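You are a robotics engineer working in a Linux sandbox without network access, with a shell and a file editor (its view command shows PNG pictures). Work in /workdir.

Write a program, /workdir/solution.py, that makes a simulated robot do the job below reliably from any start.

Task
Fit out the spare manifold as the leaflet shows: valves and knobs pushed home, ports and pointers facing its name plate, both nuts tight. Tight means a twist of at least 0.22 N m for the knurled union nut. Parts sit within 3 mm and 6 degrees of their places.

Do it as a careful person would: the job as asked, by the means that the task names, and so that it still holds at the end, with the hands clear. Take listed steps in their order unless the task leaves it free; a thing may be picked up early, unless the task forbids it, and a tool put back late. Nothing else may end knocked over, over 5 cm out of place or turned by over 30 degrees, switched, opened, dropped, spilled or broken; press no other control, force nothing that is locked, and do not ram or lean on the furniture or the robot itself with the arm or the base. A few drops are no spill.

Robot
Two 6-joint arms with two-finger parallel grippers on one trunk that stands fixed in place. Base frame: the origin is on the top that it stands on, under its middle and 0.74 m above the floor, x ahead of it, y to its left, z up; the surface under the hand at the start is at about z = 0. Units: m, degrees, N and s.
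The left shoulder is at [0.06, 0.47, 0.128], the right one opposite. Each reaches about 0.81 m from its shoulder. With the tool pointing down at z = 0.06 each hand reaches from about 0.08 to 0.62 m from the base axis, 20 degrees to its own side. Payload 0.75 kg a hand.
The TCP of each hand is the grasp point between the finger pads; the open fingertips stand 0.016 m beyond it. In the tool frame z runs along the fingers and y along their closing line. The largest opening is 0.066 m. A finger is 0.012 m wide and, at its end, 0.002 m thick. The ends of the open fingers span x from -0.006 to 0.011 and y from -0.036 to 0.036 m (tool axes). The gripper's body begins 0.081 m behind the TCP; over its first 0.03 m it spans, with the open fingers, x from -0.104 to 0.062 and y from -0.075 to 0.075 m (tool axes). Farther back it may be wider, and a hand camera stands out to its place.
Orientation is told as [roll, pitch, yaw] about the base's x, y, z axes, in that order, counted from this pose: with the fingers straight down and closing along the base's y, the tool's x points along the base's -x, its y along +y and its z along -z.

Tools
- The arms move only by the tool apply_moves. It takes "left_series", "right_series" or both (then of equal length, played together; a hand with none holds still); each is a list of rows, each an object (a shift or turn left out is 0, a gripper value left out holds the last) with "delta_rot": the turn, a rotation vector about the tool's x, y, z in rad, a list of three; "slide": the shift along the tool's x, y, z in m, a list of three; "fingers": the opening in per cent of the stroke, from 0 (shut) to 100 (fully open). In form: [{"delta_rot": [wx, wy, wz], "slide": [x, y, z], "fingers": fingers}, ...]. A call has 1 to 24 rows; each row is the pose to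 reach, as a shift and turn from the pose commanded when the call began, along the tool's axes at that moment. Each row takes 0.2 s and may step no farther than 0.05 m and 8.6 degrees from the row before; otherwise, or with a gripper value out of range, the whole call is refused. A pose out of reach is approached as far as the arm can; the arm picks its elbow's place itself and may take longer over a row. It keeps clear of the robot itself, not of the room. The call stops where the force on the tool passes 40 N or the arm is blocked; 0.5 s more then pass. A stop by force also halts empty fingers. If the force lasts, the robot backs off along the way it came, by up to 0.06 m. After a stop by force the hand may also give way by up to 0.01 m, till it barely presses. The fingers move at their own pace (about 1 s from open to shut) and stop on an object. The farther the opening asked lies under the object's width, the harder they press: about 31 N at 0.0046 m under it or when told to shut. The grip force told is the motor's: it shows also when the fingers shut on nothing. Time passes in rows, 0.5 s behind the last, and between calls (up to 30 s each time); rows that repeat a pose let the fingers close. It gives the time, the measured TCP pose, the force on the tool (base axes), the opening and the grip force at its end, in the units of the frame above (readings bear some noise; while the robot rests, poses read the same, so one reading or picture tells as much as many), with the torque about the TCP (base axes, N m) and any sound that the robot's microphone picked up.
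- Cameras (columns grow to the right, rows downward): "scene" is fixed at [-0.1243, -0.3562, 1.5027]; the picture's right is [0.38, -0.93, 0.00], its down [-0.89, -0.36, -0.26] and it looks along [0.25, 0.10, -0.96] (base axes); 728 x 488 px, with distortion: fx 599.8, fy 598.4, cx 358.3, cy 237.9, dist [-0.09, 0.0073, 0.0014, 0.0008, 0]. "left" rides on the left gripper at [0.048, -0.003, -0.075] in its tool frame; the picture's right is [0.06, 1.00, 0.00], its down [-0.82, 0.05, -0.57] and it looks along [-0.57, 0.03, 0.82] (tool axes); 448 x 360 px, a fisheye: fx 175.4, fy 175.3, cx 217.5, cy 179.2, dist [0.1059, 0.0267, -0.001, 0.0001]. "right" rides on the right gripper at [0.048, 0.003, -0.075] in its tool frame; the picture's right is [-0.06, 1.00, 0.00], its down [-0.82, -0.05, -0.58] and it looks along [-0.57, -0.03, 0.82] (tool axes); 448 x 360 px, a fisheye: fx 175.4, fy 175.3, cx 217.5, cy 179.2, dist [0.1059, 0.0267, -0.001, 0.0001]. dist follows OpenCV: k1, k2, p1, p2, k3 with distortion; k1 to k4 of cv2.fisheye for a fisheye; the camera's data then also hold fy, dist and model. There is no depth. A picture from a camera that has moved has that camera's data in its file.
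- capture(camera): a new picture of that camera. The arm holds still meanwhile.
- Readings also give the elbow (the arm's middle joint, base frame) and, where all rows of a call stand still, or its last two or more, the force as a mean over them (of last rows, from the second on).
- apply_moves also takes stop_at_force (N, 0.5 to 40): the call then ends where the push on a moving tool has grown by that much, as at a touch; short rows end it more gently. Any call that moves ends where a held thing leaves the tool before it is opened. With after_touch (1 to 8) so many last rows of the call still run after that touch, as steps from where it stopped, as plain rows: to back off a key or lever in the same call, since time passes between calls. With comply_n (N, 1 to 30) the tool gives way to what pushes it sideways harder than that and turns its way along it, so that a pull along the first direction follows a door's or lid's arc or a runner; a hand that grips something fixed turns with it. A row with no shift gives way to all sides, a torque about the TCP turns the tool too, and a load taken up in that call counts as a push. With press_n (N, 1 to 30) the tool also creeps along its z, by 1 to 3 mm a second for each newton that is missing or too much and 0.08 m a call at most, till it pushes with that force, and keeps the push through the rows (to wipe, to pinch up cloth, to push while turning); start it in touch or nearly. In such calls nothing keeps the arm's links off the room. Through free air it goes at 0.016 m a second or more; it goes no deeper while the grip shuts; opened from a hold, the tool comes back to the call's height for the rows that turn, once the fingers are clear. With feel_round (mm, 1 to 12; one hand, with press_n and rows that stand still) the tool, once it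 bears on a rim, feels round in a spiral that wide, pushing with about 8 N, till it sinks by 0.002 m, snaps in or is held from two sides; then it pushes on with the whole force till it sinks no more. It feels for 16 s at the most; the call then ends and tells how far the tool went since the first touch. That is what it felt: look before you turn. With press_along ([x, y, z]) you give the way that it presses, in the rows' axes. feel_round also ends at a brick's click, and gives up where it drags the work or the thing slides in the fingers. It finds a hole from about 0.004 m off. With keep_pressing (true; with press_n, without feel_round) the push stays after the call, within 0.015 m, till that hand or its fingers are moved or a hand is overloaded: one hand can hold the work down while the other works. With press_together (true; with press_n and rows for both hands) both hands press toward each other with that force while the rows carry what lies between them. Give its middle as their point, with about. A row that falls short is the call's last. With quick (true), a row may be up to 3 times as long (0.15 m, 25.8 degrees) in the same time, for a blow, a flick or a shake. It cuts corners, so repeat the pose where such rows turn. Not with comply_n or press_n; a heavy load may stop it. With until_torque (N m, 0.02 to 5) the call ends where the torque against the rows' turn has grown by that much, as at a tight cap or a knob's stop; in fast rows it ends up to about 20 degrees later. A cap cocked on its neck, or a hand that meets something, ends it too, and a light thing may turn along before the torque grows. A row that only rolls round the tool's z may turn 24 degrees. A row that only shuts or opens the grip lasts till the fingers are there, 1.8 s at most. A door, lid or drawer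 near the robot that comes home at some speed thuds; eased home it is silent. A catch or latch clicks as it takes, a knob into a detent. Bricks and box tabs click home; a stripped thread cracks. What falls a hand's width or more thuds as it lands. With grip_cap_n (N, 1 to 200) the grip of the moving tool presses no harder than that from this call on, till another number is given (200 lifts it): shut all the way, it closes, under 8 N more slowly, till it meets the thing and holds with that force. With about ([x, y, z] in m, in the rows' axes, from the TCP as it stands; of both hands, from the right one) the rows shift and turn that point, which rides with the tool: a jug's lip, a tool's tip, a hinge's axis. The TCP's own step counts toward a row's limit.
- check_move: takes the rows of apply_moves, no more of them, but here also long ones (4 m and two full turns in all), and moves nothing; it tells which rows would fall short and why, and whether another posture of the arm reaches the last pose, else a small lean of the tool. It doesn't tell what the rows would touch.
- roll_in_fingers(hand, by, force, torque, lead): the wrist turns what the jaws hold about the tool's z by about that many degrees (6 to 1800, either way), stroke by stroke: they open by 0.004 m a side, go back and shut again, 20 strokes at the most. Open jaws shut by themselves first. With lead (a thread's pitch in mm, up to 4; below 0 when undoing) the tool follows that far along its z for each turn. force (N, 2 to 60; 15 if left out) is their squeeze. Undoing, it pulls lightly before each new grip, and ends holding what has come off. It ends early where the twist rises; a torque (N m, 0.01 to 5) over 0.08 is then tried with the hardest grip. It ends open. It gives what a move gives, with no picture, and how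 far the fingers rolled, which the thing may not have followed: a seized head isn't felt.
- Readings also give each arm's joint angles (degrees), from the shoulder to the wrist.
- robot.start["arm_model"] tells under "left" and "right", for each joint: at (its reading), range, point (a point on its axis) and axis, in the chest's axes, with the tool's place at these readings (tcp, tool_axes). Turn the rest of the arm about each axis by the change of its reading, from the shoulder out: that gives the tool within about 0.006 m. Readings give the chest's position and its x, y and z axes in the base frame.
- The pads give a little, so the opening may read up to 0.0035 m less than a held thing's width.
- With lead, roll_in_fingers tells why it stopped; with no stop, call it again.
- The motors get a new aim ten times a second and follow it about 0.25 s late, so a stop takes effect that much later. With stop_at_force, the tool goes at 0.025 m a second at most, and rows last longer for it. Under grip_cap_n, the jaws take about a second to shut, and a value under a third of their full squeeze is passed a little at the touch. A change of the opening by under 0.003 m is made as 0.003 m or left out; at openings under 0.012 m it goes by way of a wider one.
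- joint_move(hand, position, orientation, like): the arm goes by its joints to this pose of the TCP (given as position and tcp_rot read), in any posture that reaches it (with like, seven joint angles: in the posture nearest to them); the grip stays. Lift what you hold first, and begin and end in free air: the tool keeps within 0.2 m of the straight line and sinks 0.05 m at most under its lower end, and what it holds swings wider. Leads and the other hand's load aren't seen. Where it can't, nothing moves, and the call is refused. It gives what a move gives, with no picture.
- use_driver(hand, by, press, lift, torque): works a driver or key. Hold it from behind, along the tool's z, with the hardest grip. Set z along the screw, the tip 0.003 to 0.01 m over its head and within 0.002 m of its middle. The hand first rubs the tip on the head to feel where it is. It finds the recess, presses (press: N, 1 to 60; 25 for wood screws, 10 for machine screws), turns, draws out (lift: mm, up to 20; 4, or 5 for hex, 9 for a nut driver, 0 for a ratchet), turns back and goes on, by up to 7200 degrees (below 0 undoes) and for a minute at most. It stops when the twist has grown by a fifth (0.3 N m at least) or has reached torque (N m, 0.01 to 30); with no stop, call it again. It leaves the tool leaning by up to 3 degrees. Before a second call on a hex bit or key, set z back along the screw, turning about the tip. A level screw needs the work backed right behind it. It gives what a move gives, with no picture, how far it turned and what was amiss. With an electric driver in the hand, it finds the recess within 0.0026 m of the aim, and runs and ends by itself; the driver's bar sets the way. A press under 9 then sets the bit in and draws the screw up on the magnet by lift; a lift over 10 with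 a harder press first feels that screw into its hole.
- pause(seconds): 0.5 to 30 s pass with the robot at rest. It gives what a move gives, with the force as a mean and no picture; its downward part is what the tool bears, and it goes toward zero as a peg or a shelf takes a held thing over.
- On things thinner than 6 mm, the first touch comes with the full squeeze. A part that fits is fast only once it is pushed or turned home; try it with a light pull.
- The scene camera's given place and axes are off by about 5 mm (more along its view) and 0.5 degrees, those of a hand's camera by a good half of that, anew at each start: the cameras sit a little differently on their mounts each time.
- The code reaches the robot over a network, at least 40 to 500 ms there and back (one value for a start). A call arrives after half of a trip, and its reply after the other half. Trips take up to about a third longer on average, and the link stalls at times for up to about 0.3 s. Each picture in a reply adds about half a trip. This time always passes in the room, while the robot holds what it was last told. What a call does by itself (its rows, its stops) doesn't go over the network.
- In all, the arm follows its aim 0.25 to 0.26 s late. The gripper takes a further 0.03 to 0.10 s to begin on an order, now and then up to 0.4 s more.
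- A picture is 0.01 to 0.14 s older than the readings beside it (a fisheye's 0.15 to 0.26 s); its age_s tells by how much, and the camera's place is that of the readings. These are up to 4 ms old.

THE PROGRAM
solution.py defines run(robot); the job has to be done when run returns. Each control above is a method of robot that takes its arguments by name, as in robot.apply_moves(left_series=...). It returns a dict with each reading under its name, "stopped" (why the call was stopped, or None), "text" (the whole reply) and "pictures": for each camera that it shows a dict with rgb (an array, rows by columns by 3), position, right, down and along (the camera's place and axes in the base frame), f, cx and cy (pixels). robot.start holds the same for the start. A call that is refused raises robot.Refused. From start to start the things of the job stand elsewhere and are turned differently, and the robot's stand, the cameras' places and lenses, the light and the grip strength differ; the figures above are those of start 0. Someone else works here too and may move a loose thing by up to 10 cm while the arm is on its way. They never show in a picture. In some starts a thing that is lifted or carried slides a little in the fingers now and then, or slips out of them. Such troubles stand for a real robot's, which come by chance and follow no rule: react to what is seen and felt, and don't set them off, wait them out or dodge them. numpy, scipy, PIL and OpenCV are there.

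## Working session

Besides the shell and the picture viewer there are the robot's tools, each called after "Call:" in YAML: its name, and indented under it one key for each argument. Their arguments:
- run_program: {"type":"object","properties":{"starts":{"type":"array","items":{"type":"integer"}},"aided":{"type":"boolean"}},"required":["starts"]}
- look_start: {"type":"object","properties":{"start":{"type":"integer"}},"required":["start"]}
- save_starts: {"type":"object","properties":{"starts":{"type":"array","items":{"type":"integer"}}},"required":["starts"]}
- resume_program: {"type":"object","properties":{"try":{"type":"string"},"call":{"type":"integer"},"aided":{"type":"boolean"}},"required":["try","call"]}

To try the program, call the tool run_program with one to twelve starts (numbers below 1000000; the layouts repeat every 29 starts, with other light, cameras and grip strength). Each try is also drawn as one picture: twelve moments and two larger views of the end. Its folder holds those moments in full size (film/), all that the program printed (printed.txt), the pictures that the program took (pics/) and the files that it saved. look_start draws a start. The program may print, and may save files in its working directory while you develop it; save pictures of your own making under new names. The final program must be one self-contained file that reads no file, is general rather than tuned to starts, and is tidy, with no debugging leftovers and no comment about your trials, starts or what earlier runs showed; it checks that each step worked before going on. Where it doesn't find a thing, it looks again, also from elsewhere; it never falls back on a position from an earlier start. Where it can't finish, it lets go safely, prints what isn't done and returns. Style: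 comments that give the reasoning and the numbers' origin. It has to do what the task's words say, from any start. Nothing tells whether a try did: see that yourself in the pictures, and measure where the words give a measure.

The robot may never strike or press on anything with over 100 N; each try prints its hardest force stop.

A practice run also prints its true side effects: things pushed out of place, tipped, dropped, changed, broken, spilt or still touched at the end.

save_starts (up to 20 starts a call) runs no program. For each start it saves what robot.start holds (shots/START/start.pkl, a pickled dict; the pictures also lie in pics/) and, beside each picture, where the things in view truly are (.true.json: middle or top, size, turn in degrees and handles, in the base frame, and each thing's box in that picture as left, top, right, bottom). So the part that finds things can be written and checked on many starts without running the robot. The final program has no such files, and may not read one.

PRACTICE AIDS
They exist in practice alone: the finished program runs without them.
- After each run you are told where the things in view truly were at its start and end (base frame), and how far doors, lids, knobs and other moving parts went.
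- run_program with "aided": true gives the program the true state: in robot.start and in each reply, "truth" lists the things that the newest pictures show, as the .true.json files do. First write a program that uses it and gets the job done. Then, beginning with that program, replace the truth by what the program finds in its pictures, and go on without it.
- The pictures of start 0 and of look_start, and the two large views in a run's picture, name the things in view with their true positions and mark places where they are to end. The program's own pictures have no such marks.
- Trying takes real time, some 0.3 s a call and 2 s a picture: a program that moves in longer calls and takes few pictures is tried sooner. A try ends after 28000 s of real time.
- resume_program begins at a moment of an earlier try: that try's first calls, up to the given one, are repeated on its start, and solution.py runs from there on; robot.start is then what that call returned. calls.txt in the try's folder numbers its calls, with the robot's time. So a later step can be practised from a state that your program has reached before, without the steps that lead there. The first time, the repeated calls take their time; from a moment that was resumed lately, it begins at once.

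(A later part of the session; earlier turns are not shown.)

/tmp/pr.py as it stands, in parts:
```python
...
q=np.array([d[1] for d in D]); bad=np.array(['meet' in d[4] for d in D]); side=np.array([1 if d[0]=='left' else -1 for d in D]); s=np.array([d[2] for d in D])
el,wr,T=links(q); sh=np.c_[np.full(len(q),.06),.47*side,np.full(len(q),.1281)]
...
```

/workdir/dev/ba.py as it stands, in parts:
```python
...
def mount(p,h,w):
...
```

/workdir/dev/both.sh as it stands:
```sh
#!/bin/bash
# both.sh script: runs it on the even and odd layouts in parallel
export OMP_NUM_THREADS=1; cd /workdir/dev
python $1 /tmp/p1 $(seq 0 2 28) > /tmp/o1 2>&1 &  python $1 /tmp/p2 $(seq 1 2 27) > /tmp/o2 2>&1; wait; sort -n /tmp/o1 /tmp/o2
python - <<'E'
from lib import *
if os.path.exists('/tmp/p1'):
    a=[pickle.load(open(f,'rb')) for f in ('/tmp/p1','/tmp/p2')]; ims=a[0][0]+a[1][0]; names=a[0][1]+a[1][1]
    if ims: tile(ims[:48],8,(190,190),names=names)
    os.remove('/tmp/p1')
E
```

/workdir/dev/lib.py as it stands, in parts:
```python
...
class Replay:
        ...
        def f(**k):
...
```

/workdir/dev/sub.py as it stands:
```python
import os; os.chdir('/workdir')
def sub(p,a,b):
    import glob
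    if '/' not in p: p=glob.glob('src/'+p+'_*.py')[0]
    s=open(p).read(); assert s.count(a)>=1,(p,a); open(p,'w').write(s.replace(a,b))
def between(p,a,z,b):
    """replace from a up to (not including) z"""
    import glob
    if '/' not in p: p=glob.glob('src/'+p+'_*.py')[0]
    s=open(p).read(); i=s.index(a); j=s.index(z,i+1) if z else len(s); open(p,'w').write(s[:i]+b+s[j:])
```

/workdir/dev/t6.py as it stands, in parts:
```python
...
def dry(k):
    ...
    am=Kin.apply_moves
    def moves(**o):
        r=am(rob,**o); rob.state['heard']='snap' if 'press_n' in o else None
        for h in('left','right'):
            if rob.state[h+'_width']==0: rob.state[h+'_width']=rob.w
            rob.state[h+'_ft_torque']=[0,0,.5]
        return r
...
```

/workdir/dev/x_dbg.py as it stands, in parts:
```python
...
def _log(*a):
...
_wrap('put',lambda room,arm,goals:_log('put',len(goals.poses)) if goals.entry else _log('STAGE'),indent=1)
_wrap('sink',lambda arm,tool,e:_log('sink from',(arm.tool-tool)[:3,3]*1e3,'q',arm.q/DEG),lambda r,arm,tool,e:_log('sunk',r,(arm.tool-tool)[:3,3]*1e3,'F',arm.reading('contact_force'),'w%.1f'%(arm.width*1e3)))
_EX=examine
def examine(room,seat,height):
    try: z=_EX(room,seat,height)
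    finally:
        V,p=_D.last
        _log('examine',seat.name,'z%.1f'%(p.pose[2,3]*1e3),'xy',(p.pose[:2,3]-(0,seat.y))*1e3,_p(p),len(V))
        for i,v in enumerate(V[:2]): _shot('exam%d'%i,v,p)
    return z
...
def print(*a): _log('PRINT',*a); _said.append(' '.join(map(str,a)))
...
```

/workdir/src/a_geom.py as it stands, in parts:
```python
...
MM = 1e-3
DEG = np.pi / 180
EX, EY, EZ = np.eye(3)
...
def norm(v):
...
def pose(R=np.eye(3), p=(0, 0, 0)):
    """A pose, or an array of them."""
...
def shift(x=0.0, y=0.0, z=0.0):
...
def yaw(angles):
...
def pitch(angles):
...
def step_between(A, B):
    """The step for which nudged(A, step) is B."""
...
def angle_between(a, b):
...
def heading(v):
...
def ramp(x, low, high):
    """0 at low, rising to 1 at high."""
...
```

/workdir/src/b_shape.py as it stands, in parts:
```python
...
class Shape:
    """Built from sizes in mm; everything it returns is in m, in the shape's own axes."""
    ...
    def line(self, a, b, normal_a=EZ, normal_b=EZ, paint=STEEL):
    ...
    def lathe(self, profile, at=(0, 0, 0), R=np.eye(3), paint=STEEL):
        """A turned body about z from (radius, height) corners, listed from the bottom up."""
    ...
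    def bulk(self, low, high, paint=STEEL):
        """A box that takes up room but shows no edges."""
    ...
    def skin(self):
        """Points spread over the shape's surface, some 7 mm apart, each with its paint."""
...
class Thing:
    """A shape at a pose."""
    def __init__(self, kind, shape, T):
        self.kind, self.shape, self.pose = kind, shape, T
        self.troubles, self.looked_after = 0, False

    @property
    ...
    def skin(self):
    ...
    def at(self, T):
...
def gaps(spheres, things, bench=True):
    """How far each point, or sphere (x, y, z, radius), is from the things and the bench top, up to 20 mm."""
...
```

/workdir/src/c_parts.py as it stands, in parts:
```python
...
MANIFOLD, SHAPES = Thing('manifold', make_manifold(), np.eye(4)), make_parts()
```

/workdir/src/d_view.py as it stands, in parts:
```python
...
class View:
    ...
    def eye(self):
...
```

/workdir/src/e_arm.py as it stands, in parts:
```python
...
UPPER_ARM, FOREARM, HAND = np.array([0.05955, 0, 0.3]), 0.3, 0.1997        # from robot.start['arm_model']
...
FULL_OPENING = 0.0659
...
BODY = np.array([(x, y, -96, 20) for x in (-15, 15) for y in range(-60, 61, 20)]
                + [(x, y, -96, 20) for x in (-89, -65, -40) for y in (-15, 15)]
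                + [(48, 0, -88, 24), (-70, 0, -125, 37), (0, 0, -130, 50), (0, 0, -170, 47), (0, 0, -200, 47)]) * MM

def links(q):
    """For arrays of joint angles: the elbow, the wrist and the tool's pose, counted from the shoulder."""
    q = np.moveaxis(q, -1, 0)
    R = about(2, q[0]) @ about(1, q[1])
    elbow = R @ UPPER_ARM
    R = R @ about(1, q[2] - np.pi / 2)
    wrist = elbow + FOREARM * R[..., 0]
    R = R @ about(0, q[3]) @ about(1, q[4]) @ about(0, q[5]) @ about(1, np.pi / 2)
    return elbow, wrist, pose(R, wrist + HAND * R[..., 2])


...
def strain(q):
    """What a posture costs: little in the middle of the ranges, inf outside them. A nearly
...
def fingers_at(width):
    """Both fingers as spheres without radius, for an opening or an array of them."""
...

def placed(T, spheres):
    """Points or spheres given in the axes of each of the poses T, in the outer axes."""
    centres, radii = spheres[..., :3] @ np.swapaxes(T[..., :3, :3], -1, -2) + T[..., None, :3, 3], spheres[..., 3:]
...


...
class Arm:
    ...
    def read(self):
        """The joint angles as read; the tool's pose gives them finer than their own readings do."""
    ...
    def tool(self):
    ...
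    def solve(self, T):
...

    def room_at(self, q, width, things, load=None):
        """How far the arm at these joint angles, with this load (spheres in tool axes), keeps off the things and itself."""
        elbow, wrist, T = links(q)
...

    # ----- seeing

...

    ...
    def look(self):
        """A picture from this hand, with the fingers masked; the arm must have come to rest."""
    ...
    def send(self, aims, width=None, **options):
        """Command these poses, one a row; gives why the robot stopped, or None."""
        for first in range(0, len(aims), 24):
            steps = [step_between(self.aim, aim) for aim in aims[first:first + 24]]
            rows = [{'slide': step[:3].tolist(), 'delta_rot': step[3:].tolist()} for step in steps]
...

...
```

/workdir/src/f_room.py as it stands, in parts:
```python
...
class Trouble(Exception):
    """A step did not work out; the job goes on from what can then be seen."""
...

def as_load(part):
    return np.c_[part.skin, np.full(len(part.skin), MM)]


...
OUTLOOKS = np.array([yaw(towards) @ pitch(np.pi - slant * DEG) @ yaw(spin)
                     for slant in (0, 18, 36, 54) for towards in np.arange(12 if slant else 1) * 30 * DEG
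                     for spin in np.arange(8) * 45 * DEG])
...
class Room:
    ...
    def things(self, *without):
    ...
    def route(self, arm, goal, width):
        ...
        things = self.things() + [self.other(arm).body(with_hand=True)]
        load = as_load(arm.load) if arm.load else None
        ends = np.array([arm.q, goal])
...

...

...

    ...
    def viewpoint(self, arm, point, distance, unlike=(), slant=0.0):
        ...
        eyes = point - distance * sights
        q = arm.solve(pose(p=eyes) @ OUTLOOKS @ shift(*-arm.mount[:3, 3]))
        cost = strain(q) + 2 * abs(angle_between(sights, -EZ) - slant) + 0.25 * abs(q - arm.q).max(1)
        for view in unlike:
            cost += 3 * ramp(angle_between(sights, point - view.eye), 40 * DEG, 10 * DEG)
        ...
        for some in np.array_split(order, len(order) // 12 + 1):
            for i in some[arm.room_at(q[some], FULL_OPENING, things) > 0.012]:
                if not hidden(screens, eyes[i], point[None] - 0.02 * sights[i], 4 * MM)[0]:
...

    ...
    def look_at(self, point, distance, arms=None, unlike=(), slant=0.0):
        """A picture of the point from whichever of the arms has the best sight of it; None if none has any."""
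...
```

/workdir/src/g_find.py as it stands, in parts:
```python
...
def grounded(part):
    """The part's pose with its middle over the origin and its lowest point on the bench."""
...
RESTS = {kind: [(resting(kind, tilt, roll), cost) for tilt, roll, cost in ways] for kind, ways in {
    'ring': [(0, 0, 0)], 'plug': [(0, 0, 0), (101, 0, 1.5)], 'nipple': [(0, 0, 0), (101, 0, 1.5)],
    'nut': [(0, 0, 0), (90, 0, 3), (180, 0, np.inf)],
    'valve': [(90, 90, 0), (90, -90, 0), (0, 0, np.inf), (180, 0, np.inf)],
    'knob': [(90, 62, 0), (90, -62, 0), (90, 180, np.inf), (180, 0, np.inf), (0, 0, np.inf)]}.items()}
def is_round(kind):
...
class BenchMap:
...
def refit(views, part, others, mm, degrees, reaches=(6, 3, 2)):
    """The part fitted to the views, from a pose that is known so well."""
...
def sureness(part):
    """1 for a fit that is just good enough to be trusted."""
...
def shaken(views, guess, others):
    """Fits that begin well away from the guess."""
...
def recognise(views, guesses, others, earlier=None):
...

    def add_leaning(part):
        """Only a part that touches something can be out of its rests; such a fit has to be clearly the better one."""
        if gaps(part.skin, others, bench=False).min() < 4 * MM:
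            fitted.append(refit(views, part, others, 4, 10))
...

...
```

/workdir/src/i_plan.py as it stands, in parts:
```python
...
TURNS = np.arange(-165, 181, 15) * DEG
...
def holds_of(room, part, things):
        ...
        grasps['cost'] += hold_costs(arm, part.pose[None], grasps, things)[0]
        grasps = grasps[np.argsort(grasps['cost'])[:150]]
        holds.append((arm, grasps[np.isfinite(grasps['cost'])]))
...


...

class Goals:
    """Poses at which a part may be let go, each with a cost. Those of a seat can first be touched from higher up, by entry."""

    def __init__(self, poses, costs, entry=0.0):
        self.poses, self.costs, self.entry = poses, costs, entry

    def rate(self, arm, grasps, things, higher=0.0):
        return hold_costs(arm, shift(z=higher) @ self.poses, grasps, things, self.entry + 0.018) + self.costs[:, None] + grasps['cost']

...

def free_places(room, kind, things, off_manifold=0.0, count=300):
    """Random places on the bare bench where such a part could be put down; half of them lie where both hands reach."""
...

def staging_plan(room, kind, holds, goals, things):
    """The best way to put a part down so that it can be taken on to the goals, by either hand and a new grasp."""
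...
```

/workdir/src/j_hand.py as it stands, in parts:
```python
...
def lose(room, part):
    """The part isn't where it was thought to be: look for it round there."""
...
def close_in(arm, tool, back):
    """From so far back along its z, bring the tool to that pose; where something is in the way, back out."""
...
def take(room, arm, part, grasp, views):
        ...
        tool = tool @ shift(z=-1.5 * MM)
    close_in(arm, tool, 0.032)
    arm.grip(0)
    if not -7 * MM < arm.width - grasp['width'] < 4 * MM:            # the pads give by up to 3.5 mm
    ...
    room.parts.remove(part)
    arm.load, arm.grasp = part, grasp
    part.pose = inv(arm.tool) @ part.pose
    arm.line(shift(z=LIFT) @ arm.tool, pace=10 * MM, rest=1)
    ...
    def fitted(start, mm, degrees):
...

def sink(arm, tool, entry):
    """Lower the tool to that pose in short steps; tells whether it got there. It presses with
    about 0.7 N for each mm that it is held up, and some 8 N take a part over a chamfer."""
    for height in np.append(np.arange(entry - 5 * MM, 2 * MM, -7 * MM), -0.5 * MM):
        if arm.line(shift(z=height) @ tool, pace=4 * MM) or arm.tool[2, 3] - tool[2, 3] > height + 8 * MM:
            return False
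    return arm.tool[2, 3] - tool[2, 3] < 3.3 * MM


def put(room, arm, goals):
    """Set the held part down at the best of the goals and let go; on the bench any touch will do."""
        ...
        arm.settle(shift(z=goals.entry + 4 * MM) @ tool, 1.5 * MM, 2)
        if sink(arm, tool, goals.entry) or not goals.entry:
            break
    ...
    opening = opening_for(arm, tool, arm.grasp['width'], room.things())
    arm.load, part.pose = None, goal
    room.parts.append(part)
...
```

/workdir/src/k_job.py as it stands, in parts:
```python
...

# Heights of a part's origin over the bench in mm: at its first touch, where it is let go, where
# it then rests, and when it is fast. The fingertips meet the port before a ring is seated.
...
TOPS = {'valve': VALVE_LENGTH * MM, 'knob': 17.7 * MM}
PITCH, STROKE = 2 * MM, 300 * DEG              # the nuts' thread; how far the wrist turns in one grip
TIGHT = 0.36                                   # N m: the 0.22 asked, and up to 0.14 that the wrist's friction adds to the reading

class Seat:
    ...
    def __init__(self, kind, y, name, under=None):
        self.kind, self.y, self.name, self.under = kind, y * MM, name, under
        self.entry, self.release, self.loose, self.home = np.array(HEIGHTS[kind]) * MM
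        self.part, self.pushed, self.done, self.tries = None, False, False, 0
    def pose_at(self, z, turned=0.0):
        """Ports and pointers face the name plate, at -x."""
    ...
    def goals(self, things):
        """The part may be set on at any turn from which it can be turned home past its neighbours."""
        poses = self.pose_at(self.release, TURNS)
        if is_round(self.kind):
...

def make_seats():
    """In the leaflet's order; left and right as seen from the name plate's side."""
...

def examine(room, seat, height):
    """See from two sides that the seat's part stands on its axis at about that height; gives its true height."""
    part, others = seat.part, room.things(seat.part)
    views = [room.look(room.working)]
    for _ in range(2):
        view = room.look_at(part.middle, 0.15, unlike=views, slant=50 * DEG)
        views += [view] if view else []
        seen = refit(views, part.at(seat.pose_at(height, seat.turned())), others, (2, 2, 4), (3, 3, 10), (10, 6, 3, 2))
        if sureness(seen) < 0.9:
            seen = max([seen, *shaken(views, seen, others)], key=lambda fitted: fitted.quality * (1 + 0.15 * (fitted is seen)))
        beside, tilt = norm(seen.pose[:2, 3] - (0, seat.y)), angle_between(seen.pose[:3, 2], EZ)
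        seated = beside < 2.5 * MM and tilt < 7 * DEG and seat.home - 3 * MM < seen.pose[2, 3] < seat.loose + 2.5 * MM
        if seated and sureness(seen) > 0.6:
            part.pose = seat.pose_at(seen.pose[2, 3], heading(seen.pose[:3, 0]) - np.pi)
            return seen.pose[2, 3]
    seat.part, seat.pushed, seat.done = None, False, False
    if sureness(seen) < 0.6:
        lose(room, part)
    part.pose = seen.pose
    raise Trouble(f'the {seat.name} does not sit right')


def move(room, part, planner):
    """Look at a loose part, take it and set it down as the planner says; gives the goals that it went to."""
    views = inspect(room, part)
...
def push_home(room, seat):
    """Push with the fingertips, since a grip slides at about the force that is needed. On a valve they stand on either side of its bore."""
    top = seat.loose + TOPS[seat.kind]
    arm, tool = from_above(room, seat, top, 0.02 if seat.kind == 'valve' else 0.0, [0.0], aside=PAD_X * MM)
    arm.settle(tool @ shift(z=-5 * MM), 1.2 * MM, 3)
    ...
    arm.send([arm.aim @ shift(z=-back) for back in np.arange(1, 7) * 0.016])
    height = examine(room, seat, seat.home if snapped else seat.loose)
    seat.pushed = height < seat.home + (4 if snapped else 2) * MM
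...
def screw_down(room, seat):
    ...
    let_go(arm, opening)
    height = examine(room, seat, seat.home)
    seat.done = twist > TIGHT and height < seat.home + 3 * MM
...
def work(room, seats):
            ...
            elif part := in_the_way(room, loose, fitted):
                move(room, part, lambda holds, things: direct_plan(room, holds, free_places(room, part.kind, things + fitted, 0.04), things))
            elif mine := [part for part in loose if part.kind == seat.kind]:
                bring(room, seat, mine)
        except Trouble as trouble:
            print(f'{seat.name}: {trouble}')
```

View /tmp/a.png

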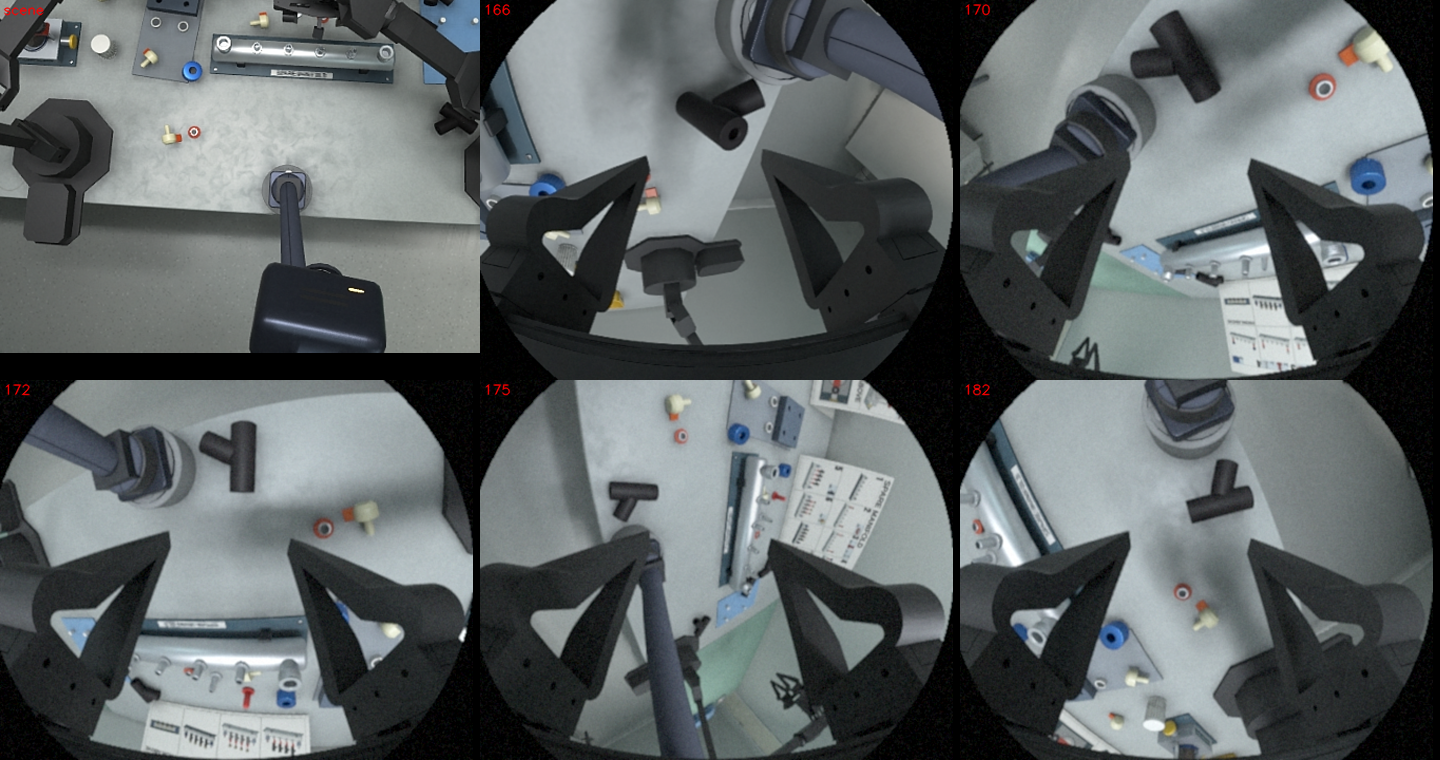

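```bash
cd /workdir/dev; export OMP_NUM_THREADS=1; sed -i '/^import matplotlib/,$d' /tmp/pr.py; cat >> /tmp/pr.py <<'E'
print('---')
groups={'fing':fingers_at(.046),'bar':BODY[:14],'brack':BODY[14:20],'cam':BODY[20:21],'rear':BODY[21:22],'motor':BODY[22:23],'wrist':BODY[23:]}
F={}
for g,S in groups.items():
    P=placed(T,S); X=P[...,:3]; r=P[...,3]; W=X+sh[:,None]
    rad=norm(X[...,:2]); z=W[...,2]
    cyl=lambda rad,z,R,H:np.where((rad<R)&(z<H),np.maximum(rad-R,z-H),np.hypot(np.maximum(rad-R,0),np.maximum(z-H,0)))
    F[g+'/plate']=(cyl(rad,z,.111,.022)-r).min(1); F[g+'/base']=(cyl(rad,z,.072,.175)-r).min(1); F[g+'/low']=(cyl(rad,z,.072,.1)-r).min(1)
    al=np.clip((X@el[...,None])/(UPPER_ARM@UPPER_ARM),0,1); F[g+'/upper']=(norm(X-al*el[:,None])-r).min(1)-.06
    F[g+'/mast']=(norm(W[...,:2])-r).min(1)-.036
left=bad.copy()
while left.sum()>1:
    best=max(((left&(f<t)).sum()-.6*(~bad&(f<t)).sum(),k,t) for k,f in F.items() for t in np.arange(-.03,.05,.001))
    _,k,t=best; hit=F[k]<t
    if best[0]<=0: break
    print(k,'%.0f'%(t*1e3),'bad',(left&hit).sum(),'good',(~bad&hit).sum()); left&=~hit
print(left.sum())
for i in np.flatnonzero(left)[:12]: print(np.round(q[i]/DEG),sorted([(round(f[i]*1e3),k) for k,f in F.items()])[:3])
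E
python /tmp/pr.py | sed -n '/---/,$p'
```

```text
---
fing/low 49 bad 142 good 32
brack/plate 33 bad 11 good 4
bar/low 29 bad 10 good 4
fing/mast 15 bad 5 good 5
rear/low 22 bad 2 good 1
fing/upper 6 bad 1 good 0
motor/upper 33 bad 1 good 1
15
[-61.  -9. 148.  21.  59. -82.] [(30, 'fing/plate'), (37, 'bar/base'), (45, 'bar/low')]
[ 91.   5. 142. 127.  14. 159.] [(27, 'fing/mast'), (57, 'bar/mast'), (83, 'brack/mast')]
[  9.   9. 148. -43.  71. 160.] [(20, 'fing/plate'), (30, 'bar/plate'), (32, 'bar/base')]
[ -79.   19.  109.  -31.   35. -123.] [(15, 'fing/mast'), (20, 'bar/mast'), (29, 'cam/mast')]
[-116.   27.  112.   53.   75. -156.] [(5, 'bar/mast'), (22, 'fing/mast'), (43, 'motor/mast')]
[ -41.   -3.  158.   64.   55. -160.] [(29, 'bar/base'), (29, 'bar/low'), (29, 'bar/plate')]
[-29.  12. 144.  40.  74. 141.] [(21, 'brack/base'), (22, 'brack/low'), (32, 'brack/upper')]
[-60.   7. 144.  28.  73. 121.] [(16, 'brack/base'), (19, 'brack/low'), (27, 'brack/upper')]
[ -72.   37.   89.  -58.   61. -100.] [(19, 'fing/mast'), (33, 'bar/mast'), (70, 'cam/mast')]
[ 11. -15. 156.  34.  53. -64.] [(23, 'cam/base'), (23, 'cam/low'), (40, 'cam/upper')]
[ -73.   42.   76.  -46.   77. -164.] [(22, 'fing/mast'), (41, 'bar/mast'), (58, 'brack/mast')]
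[-36.   0. 146.  35.  64. 139.] [(17, 'brack/base'), (18, 'brack/low'), (26, 'rear/base')]
```

```bash
cd /workdir/dev; export OMP_NUM_THREADS=1; sed -i "/^print('---')/,\$d" /tmp/pr.py; cat >> /tmp/pr.py <<'E'
print('---')
S=np.vstack([fingers_at(.046),BODY]); P=placed(T,S); P[...,2]+=.1281; k=~mast
res=[]
for R0 in (111,120,128):
  for H0 in (22,35):
    for H1 in (50,80,110,140):
      for R1 in (72,80,88):
        f=Thing('f',Shape(40).lathe([(R0,-50),(R0,H0),(R1,H1),(R1,175)]),np.eye(4)); g=gaps(P[k],[f],bench=False).min(1)
        for t in np.arange(0,.019,.003):
            res.append((3*(bad[k]&(g>=t)).sum()+(~bad[k]&(g<t)).sum(),R0,H0,R1,H1,round(t*1e3),(bad[k]&(g>=t)).sum(),(~bad[k]&(g<t)).sum()))
for r in sorted(res)[:8]: print(*r)
print((~bad[k]).sum())
P=placed(T,S); P[...,:3]+=sh[:,None]
for R0,H0,R1,H1 in((50,45,36,70),(60,45,36,90),(65,45,45,120),(70,45,40,160),(65,80,45,120)):
    f=Thing('f',Shape(40).lathe([(R0,-50),(R0,H0),(R1,H1),(R1,900)]),np.eye(4)); g=gaps(P[mast],[f],bench=False).min(1)
    print(R0,H0,R1,H1,np.sort(np.round(g[bad[mast]]*1e3)),(g[~bad[mast]]<0).sum())
E
python /tmp/pr.py | sed -n '/---/,$p'
```

```text
---
88 128 22 72 140 6 3 79
93 120 35 72 140 6 8 69
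93 128 35 72 140 3 6 75
97 128 35 80 140 0 6 79
99 128 35 72 140 0 13 60
100 128 35 72 140 6 3 91
101 120 35 72 140 9 4 89
102 128 35 72 110 3 13 63
732
50 45 36 70 [-7. -4. -3. -1. -1.  2.  4.  5.  5.  6.  8. 13.] 18
60 45 36 90 [-15. -10. -10. -10.  -8.  -7.  -5.  -3.  -2.  -2.   3.   4.] 25
65 45 45 120 [-20. -19. -15. -14. -14. -12. -12. -10. -10.  -7.  -5.  -2.] 54
70 45 40 160 [-24. -24. -19. -19. -19. -17. -16. -15. -15. -12.  -7.  -7.] 58
65 80 45 120 [-24. -21. -21. -18. -18. -16. -15. -14. -10.  -7.  -5.  -2.] 61
```

```bash
cd /workdir/dev; for r in 2 22 10; do grep "examine\|HEARD\|sunk\|press" ../runs/020_start$r/dbg.txt | sed -e 's/  */ /g; s/\[ /[/g' | awk '/examine/{printf "%s%s %s %s %s| ",substr($4,1,1),$5,$6,$(NF-1),$(NF-7)} /HEARD/{printf "%s ",$4} /press/{printf "p%s ",$4} /sunk/{gsub(/\]/,"",$7); printf "\n%s %s:%s ",$2,$4,$7}'; echo; done | cut -c1-230 | grep -v "^[0-9]*s False:[0-9.]* $"; grep -c "sunk False" ../runs/020_start*/dbg.txt; grep -h "sunk False" ../runs/020_start{0,2,22,12}/dbg.txt | cut -c1-80
```

```text
132s True:3.2 v1 z74.2 dh1 hd-119| v1 z74.2 dh0 hd-180| p12 p18 snap p24 v1 z65.8 dh-0 hd180| 
209s True:1.1 v2 z74.2 dh1 hd-178| p12 snap p18 v2 z65.7 dh-0 hd-179| 
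258s True:1.6 v3 z74.0 dh0 hd-135| v3 z73.7 dh0 hd-180| p12 snap p18 v3 z65.4 dh0 hd-180| 
352s True:1.5 v4 z74.1 dh-6 hd-125| v4 z73.9 dh0 s1.37(e0.73)| v4 z73.9 dh0 hd-180| p12 snap p18 v4 z65.7 dh0 hd-180| 
451s True:2. k1 z152.5 dh0 hd-180| p12 snap p18 k1 z144.3 dh0 hd-180| 
512s True:0.2 k2 z151.9 dh-1 hd74| k2 z151.9 dh0 hd-180| p12 snap p18 k2 z143.9 dh0 hd-180| 
586s True:0.6 k3 z152.5 dh-1 hd60| k3 z152.1 dh0 hd-180| p12 p18 snap p24 k3 z143.4 dh-0 hd180| 
656s True:0.9 
687s True:1.3 k4 z153.1 dh0 hd-180| p12 snap p18 k4 z143.9 dh-0 hd180| 

189s True:2.1 v1 z73.9 dh-1 hd-180| p12 p18 snap p24 v1 z66.0 dh-0 hd-179| 
275s True:2.1 v2 z74.2 dh-0 s1.38(e0.75)| v2 z74.1 dh0 hd-180| p12 snap p18 v2 z65.5 dh-0 hd180| 
352s True:1.5 v3 z74.0 dh-0 s1.13(e0.61)| v3 z74.0 dh0 hd-180| p12 snap p18 v3 z65.4 dh-0 hd180| 
434s True:1.6 v4 z74.1 dh-1 hd-180| p12 snap p18 v4 z65.9 dh-1 s1.23(e0.66)| 
503s True:1.2 k1 z152.1 dh-0 hd-91| k1 z152.8 dh-1 hd-180| p12 snap p18 k1 z144.0 dh-0 hd-179| 
594s True:0.9 k2 z151.5 dh-0 hd-179| p12 snap p18 k2 z144.1 dh-0 hd-179| 
646s True:0.8 k3 z152.0 dh-0 hd30| k3 z152.2 dh-0 hd180| p12 snap p18 k3 z143.7 dh-0 s1.88(e0.67)| 
734s True:1. 

221s True:-2.2 
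365s True:2.4 v1 z74.7 dh0 hd94| v1 z73.9 dh-0 hd180| p12 snap p18 v1 z66.0 dh0 hd-180| 
489s True:1.8 v2 z74.1 dh-0 hd120| v2 z74.3 dh-1 hd-180| p12 p18 snap p24 v2 z66.1 dh0 s1.42(e0.77)| 
581s True:2. v3 z74.0 dh1 s1.39(e0.74)| v3 z74.5 dh-1 hd179| p12 snap p18 v3 z66.2 dh-1 s1.37(e0.73)| 
660s True:1.5 v4 z74.5 dh-0 hd180| p12 snap p18 v4 z66.0 dh0 hd-180| 
../runs/020_start0/dbg.txt:0
../runs/020_start10/dbg.txt:17
../runs/020_start12/dbg.txt:0
../runs/020_start2/dbg.txt:2
../runs/020_start22/dbg.txt:5
../runs/020_start5/dbg.txt:9
225 342s   sunk False [ 1.  -0.6 16.9] F [ 5.8 -4.8 24.3] w24.7
300 442s   sunk False [0.6 0.1 3.7] F [3.6 1.1 7.2] w27.5
76 156s   sunk False [ 1.6 -0.3 14.3] F [ 5.5  7.7 20.6] w28.3
86 166s   sunk False [ 2.3 -0.5 14.3] F [ 4.7  8.3 21.5] w28.3
97 178s   sunk False [ 2.2 -0.6 14.8] F [ 4.4  6.6 20.1] w28.5
153 263s   sunk False [-0.4  0.3 12.9] F [-3.4 -2.3 15.7] w29.1
358 583s   sunk False [ 0.6  0.5 10.7] F [ 1.1 -2.3 12.5] w27.6
```

```bash
cd /workdir/dev; python - <<'E'
from sub import *
# keep-out
sub('e','''

def links(q):''','''

def make_keep_out():
    """Round its mast and its arms' feet the robot lets no hand in; these sizes are fitted to what check_move tells."""
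    shape = Shape(40).lathe([(65, 0), (65, 45), (45, 120), (45, 900)])
    for side in (1, -1):
        shape.lathe([(134, 0), (134, 28), (78, 146), (78, 175)], (60, 470 * side, 0))
    return Thing('robot', shape, np.eye(4))


KEEP_OUT = make_keep_out()


def links(q):''')
between('e','    def room_at','    # ----- seeing','''    def leeway(self, q):
        """How far the hand keeps off the robot itself, which goes by the angles as read. The wrist
        also has to stay ahead of the waist's axis, or the waist would swing round."""
        elbow, wrist, T = links(q - self.errors[:6])
        hand = placed(T, ROUGH_HAND)
        along = np.clip(hand[..., :3] @ elbow[..., None] / (UPPER_ARM @ UPPER_ARM), 0, 1)
        upper_arm = norm(hand[..., :3] - along * elbow[..., None, :]) - hand[..., 3] - 0.07
        ahead = wrist[..., 0] * np.cos(q[..., 0]) + wrist[..., 1] * np.sin(q[..., 0]) - 0.07
        return np.minimum(np.minimum(gaps(hand + np.r_[self.shoulder_read, 0], [KEEP_OUT], bench=False), upper_arm).min(-1), ahead)

    def room_at(self, q, width, things, load=None):
        """How far the arm at these joint angles, with this load (spheres in tool axes), keeps off the things and itself."""
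        elbow, wrist, T = links(q)
        forearm = wrist[..., None, :] + np.array([0.2, 0.45, 0.7])[:, None] * (elbow - wrist)[..., None, :]
        spheres = np.concatenate([placed(T, fingers_at(width)), placed(T, BODY if load is None else np.vstack([BODY, load])),
                                  np.concatenate([forearm, np.full(forearm.shape[:-1] + (1,), 0.05)], -1)], -2)
        return np.minimum(gaps(placed(self.shoulder, spheres), things).min(-1), self.leeway(q))

''')
sub('e','''def placed(T, spheres):''','''ROUGH_HAND = np.vstack([fingers_at(0.046)[::7], BODY])


def placed(T, spheres):''')
sub('e','''        for first in range(0, len(aims), 24):
            steps = [step_between(self.aim, aim) for aim in aims[first:first + 24]]''','''        for first in range(0, len(aims), 21):    # so that a call turns the tool by less than half a turn
            steps = [step_between(self.aim, aim) for aim in aims[first:first + 21]]''')
sub('f','''        q = arm.solve(pose(p=eyes) @ OUTLOOKS @ shift(*-arm.mount[:3, 3]))
        cost = strain(q) + 2 * abs(angle_between(sights, -EZ) - slant) + 0.25 * abs(q - arm.q).max(1)
''','''        tools = pose(p=eyes) @ OUTLOOKS @ shift(*-arm.mount[:3, 3])
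        q = arm.solve(tools)
        cost = strain(q) + 2 * abs(angle_between(sights, -EZ) - slant) + 0.25 * abs(q - arm.q).max(1)
        cost[tools[:, 2, 3] < 0.07] = np.inf     # stay above all that may lie there unseen
''')
sub('f',"for i in some[arm.room_at(q[some], FULL_OPENING, things) > 0.012]:","for i in some[arm.room_at(q[some], FULL_OPENING, things, as_load(arm.load)) > 0.012]:")
sub('f','''def as_load(part):
    return np.c_[part.skin, np.full(len(part.skin), MM)]
''','''def as_load(part):
    return None if part is None else np.c_[part.skin, np.full(len(part.skin), MM)]
''')
sub('f',"load = as_load(arm.load) if arm.load else None","load = as_load(arm.load)")
# recognise
sub('g','''    def add_leaning(part):
        """Only a part that touches something can be out of its rests; such a fit has to be clearly the better one."""
        if gaps(part.skin, others, bench=False).min() < 4 * MM:''','''    def add_leaning(part):
        """Only a part that touches something, or was put so, can be out of its rests; such a fit has to be clearly the better one."""
        if part is earlier or gaps(part.skin, others, bench=False).min() < 4 * MM:''')
# planning
sub('b',"        self.troubles, self.looked_after = 0, False\n","        self.failed = []                       # the tool's turns in the grasps that went wrong where it lies\n        self.troubles, self.looked_after = 0, False\n")
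sub('i','''        grasps = grasps[np.argsort(grasps['cost'])[:150]]''','''        for R in part.failed:
            alike = np.trace(R.T @ part.pose[:3, :3] @ grasps['pose'][:, :3, :3], axis1=1, axis2=2)
            grasps['cost'] += 2 * ramp(alike, 2, 2.9)                # from 60 down to 18 degrees apart
        grasps = grasps[np.argsort(grasps['cost'])[:150]]''')
sub('j','''    close_in(arm, tool, 0.032)
''','''    part.failed.append(tool[:3, :3])           # till it has worked
    close_in(arm, tool, 0.032)
''')
sub('j',"    arm.load, arm.grasp = part, grasp\n","    arm.load, arm.grasp, part.failed = part, grasp, []\n")
between('i','class Goals','    def rate','''class Goals:
    """Poses at which a part is to be let go, each with a cost. On a seat, it first touches
    higher up by entry, and has gone in far enough when it is no higher than by play."""

    def __init__(self, poses, costs, entry=0.0, play=np.inf):
        self.poses, self.costs, self.entry, self.play = poses, costs, entry, play

''')
between('i','def free_places','def staging_plan','''def free_places(room, kind, things, count=300):
    """Random places on the bare bench where such a part could be put down; half of them lie where both hands reach."""
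    ways = [way for way in RESTS[kind] if np.isfinite(way[1])]
    # As a last resort, a part that has slid is lowered from straight above, as far as it or the fingers allow.
    ways += [(shift(z=gap) @ grounded(arm.load.at(pitch(np.pi) @ arm.load.pose)), 30 + 300 * gap)
             for arm in room.arms if arm.load for gap in (0, 6 * MM, 16 * MM)]
    poses, costs = (np.array(column) for column in zip(*(ways[i] for i in room.random.integers(len(ways), size=4 * count))))
    # The bench ends 0.3 m in front of the manifold.
    x, y, turned = room.random.uniform((-0.2, -0.42, -np.pi), (0.2, 0.42, np.pi), (4 * count, 3)).T
    y[::2] = y[::2] / 3 + room.arms[0].base[1, 3]
    poses = shift(x, y) @ yaw(turned) @ poses
    outline = placed(poses, SHAPES[kind].skin[::3, :3]) * (1, 1, 0)
    spare = np.minimum(*(gaps(outline + z * EZ, things, bench=False).min(1) for z in (3 * MM, 30 * MM)))
    free = np.flatnonzero(spare > 10 * MM)[:count]
    return Goals(poses[free], costs[free] + ramp(spare[free], 20 * MM, 10 * MM))


''')
between('j','def sink','def put','''def sink(arm, tool, entry):
    """Lower the tool towards that pose in short steps; gives how far above it the tool ends. It presses
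    with about 0.7 N for each mm that it is held up, and some 8 N take a part over a chamfer."""
    for height in np.append(np.arange(entry - 5 * MM, 2 * MM, -7 * MM), -0.5 * MM):
        if arm.line(shift(z=height) @ tool, pace=4 * MM) or arm.tool[2, 3] - tool[2, 3] > height + 8 * MM:
            break
    return arm.tool[2, 3] - tool[2, 3]


''')
sub('j',"if sink(arm, tool, goals.entry) or not goals.entry:","if (short := sink(arm, tool, goals.entry)) < goals.play:")
sub('j',"arm.load, part.pose = None, goal","arm.load, part.pose = None, shift(z=short) @ goal")
# job
between('k','# Heights of a part','TOPS =','''# Heights of a part's origin over the bench in mm: at its first touch; where it has gone in far enough (a valve
# or knob may bind before it is down); where it is let go; where it then rests; and when it is fast.
HEIGHTS = {'ring': (96, 97.8, 94.5, 92, 92), 'nipple': (98, 97.3, 94, 94, 94), 'plug': (98, 97.3, 94, 94, 94),
           'nut': (134, 90.3, 87, 87, 80.7), 'valve': (88.3, 82, 73.5, 74.1, 65.8), 'knob': (164.6, 159, 151.5, 152.2, 143.9)}
''')
sub('k',"self.entry, self.release, self.loose, self.home =","self.entry, self.enough, self.release, self.loose, self.home =")
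between('k','        poses = self.pose_at(self.release, TURNS)','def make_seats','''        poses, costs, free = self.pose_at(self.release, TURNS), np.zeros(len(TURNS)), slice(None)
        if not is_round(self.kind):
            beside = [thing for thing in things if thing.kind == self.kind and abs(thing.pose[1, 3] - self.y) > 0.02]
            touch = TURNS[gaps(placed(poses, SHAPES[self.kind].skin[:, :3]), beside).min(1) < 3 * MM]
            free = (TURNS > touch[touch < 0].max(initial=-9)) & (TURNS < touch[touch > 0].min(initial=9))
            costs = 0.1 * abs(TURNS) + 0.5 * (TURNS != 0)
        return Goals(poses[free], costs[free], self.entry - self.release, self.enough - self.release)


''')
between('k','def examine','def move','''def examine(room, seat, height):
    """See from two sides that the seat's part stands on its axis, at that height or its last one; gives its true height."""
    part, others = seat.part, room.things(seat.part)
    guesses = [part.at(seat.pose_at(z, seat.turned())) for z in (height, part.pose[2, 3])]
    views = [room.look(room.working)]
    for _ in range(2):
        view = room.look_at(part.middle, 0.15, unlike=views, slant=50 * DEG)
        views += [view] if view else []
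        seen = max((refit(views, guess, others, (2, 2, 4), (3, 3, 10), (10, 6, 3, 2)) for guess in guesses), key=sureness)
        if sureness(seen) < 0.9:
            seen = max([seen, *shaken(views, seen, others)], key=lambda fitted: fitted.quality * (1 + 0.15 * (fitted is seen)))
        beside, tilt = norm(seen.pose[:2, 3] - (0, seat.y)), angle_between(seen.pose[:3, 2], EZ)
        highest = seat.loose + 2.5 * MM if is_round(seat.kind) else seat.enough + 1.5 * MM
        if beside < 2.5 * MM and tilt < 7 * DEG and seat.home - 3 * MM < seen.pose[2, 3] < highest and sureness(seen) > 0.6:
            part.pose = seat.pose_at(seen.pose[2, 3], heading(seen.pose[:3, 0]) - np.pi)
            return seen.pose[2, 3]
    seat.part, seat.pushed, seat.done = None, False, False
    if sureness(seen) < 0.6:
        lose(room, part)
    part.pose = seen.pose
    raise Trouble(f'the {seat.name} does not sit right')


''')
sub('k',"    top = seat.loose + TOPS[seat.kind]\n","    top = seat.part.pose[2, 3] + TOPS[seat.kind]\n")
sub('k',"height = examine(room, seat, seat.home if snapped else seat.loose)","height = examine(room, seat, seat.home)")
sub('k',"free_places(room, part.kind, things + fitted, 0.04)","free_places(room, part.kind, things + [ELBOW_ROOM])")
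sub('k',"TIGHT = 0.36","ELBOW_ROOM = Thing('room', Shape().bulk((-85, -230, 0), (85, 230, 50)), np.eye(4))     # no part is cleared away to here\nTIGHT = 0.36")
sub('k',"        except Trouble as trouble:","        except (Trouble, room.link.robot.Refused) as trouble:")
sub('dev/x_dbg.py',"_log('sunk',r,","_log('sunk',")
E
export OMP_NUM_THREADS=1; rm -f /tmp/p1 /tmp/p2; time ./both.sh t6.py 2>&1 | cut -c1-330
```

```text
Still running in the background as job /tmp/bash_jobs.1000/e7d94f3080c2 (pid 6070).
```

```bash
cd /workdir; ls; wc -l src/*; cat /tmp/bash_jobs.1000/e7d94f3080c2/rc; tail -50 /tmp/bash_jobs.1000/e7d94f3080c2/stdout; tail /tmp/bash_jobs.1000/e7d94f3080c2/stderr; ps aux | grep t6 | head
```

```text
cache
dev
old
pics
runs
shots
solution.py
src
start0
   130 src/a_geom.py
   239 src/b_shape.py
    63 src/c_parts.py
   242 src/d_view.py
   323 src/e_arm.py
   124 src/f_room.py
   256 src/g_find.py
   146 src/h_survey.py
   146 src/i_plan.py
   173 src/j_hand.py
   255 src/k_job.py
    13 src/l_run.py
  2110 total
agent     6074  0.0  0.1   5260  4212 ?        S    20:01   0:00 /bin/bash ./both.sh t6.py
agent     6105  0.0  0.0   4320  2676 ?        S    20:11   0:00 grep t6cat: /tmp/bash_jobs.1000/e7d94f3080c2/rc: No such file or directory
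```

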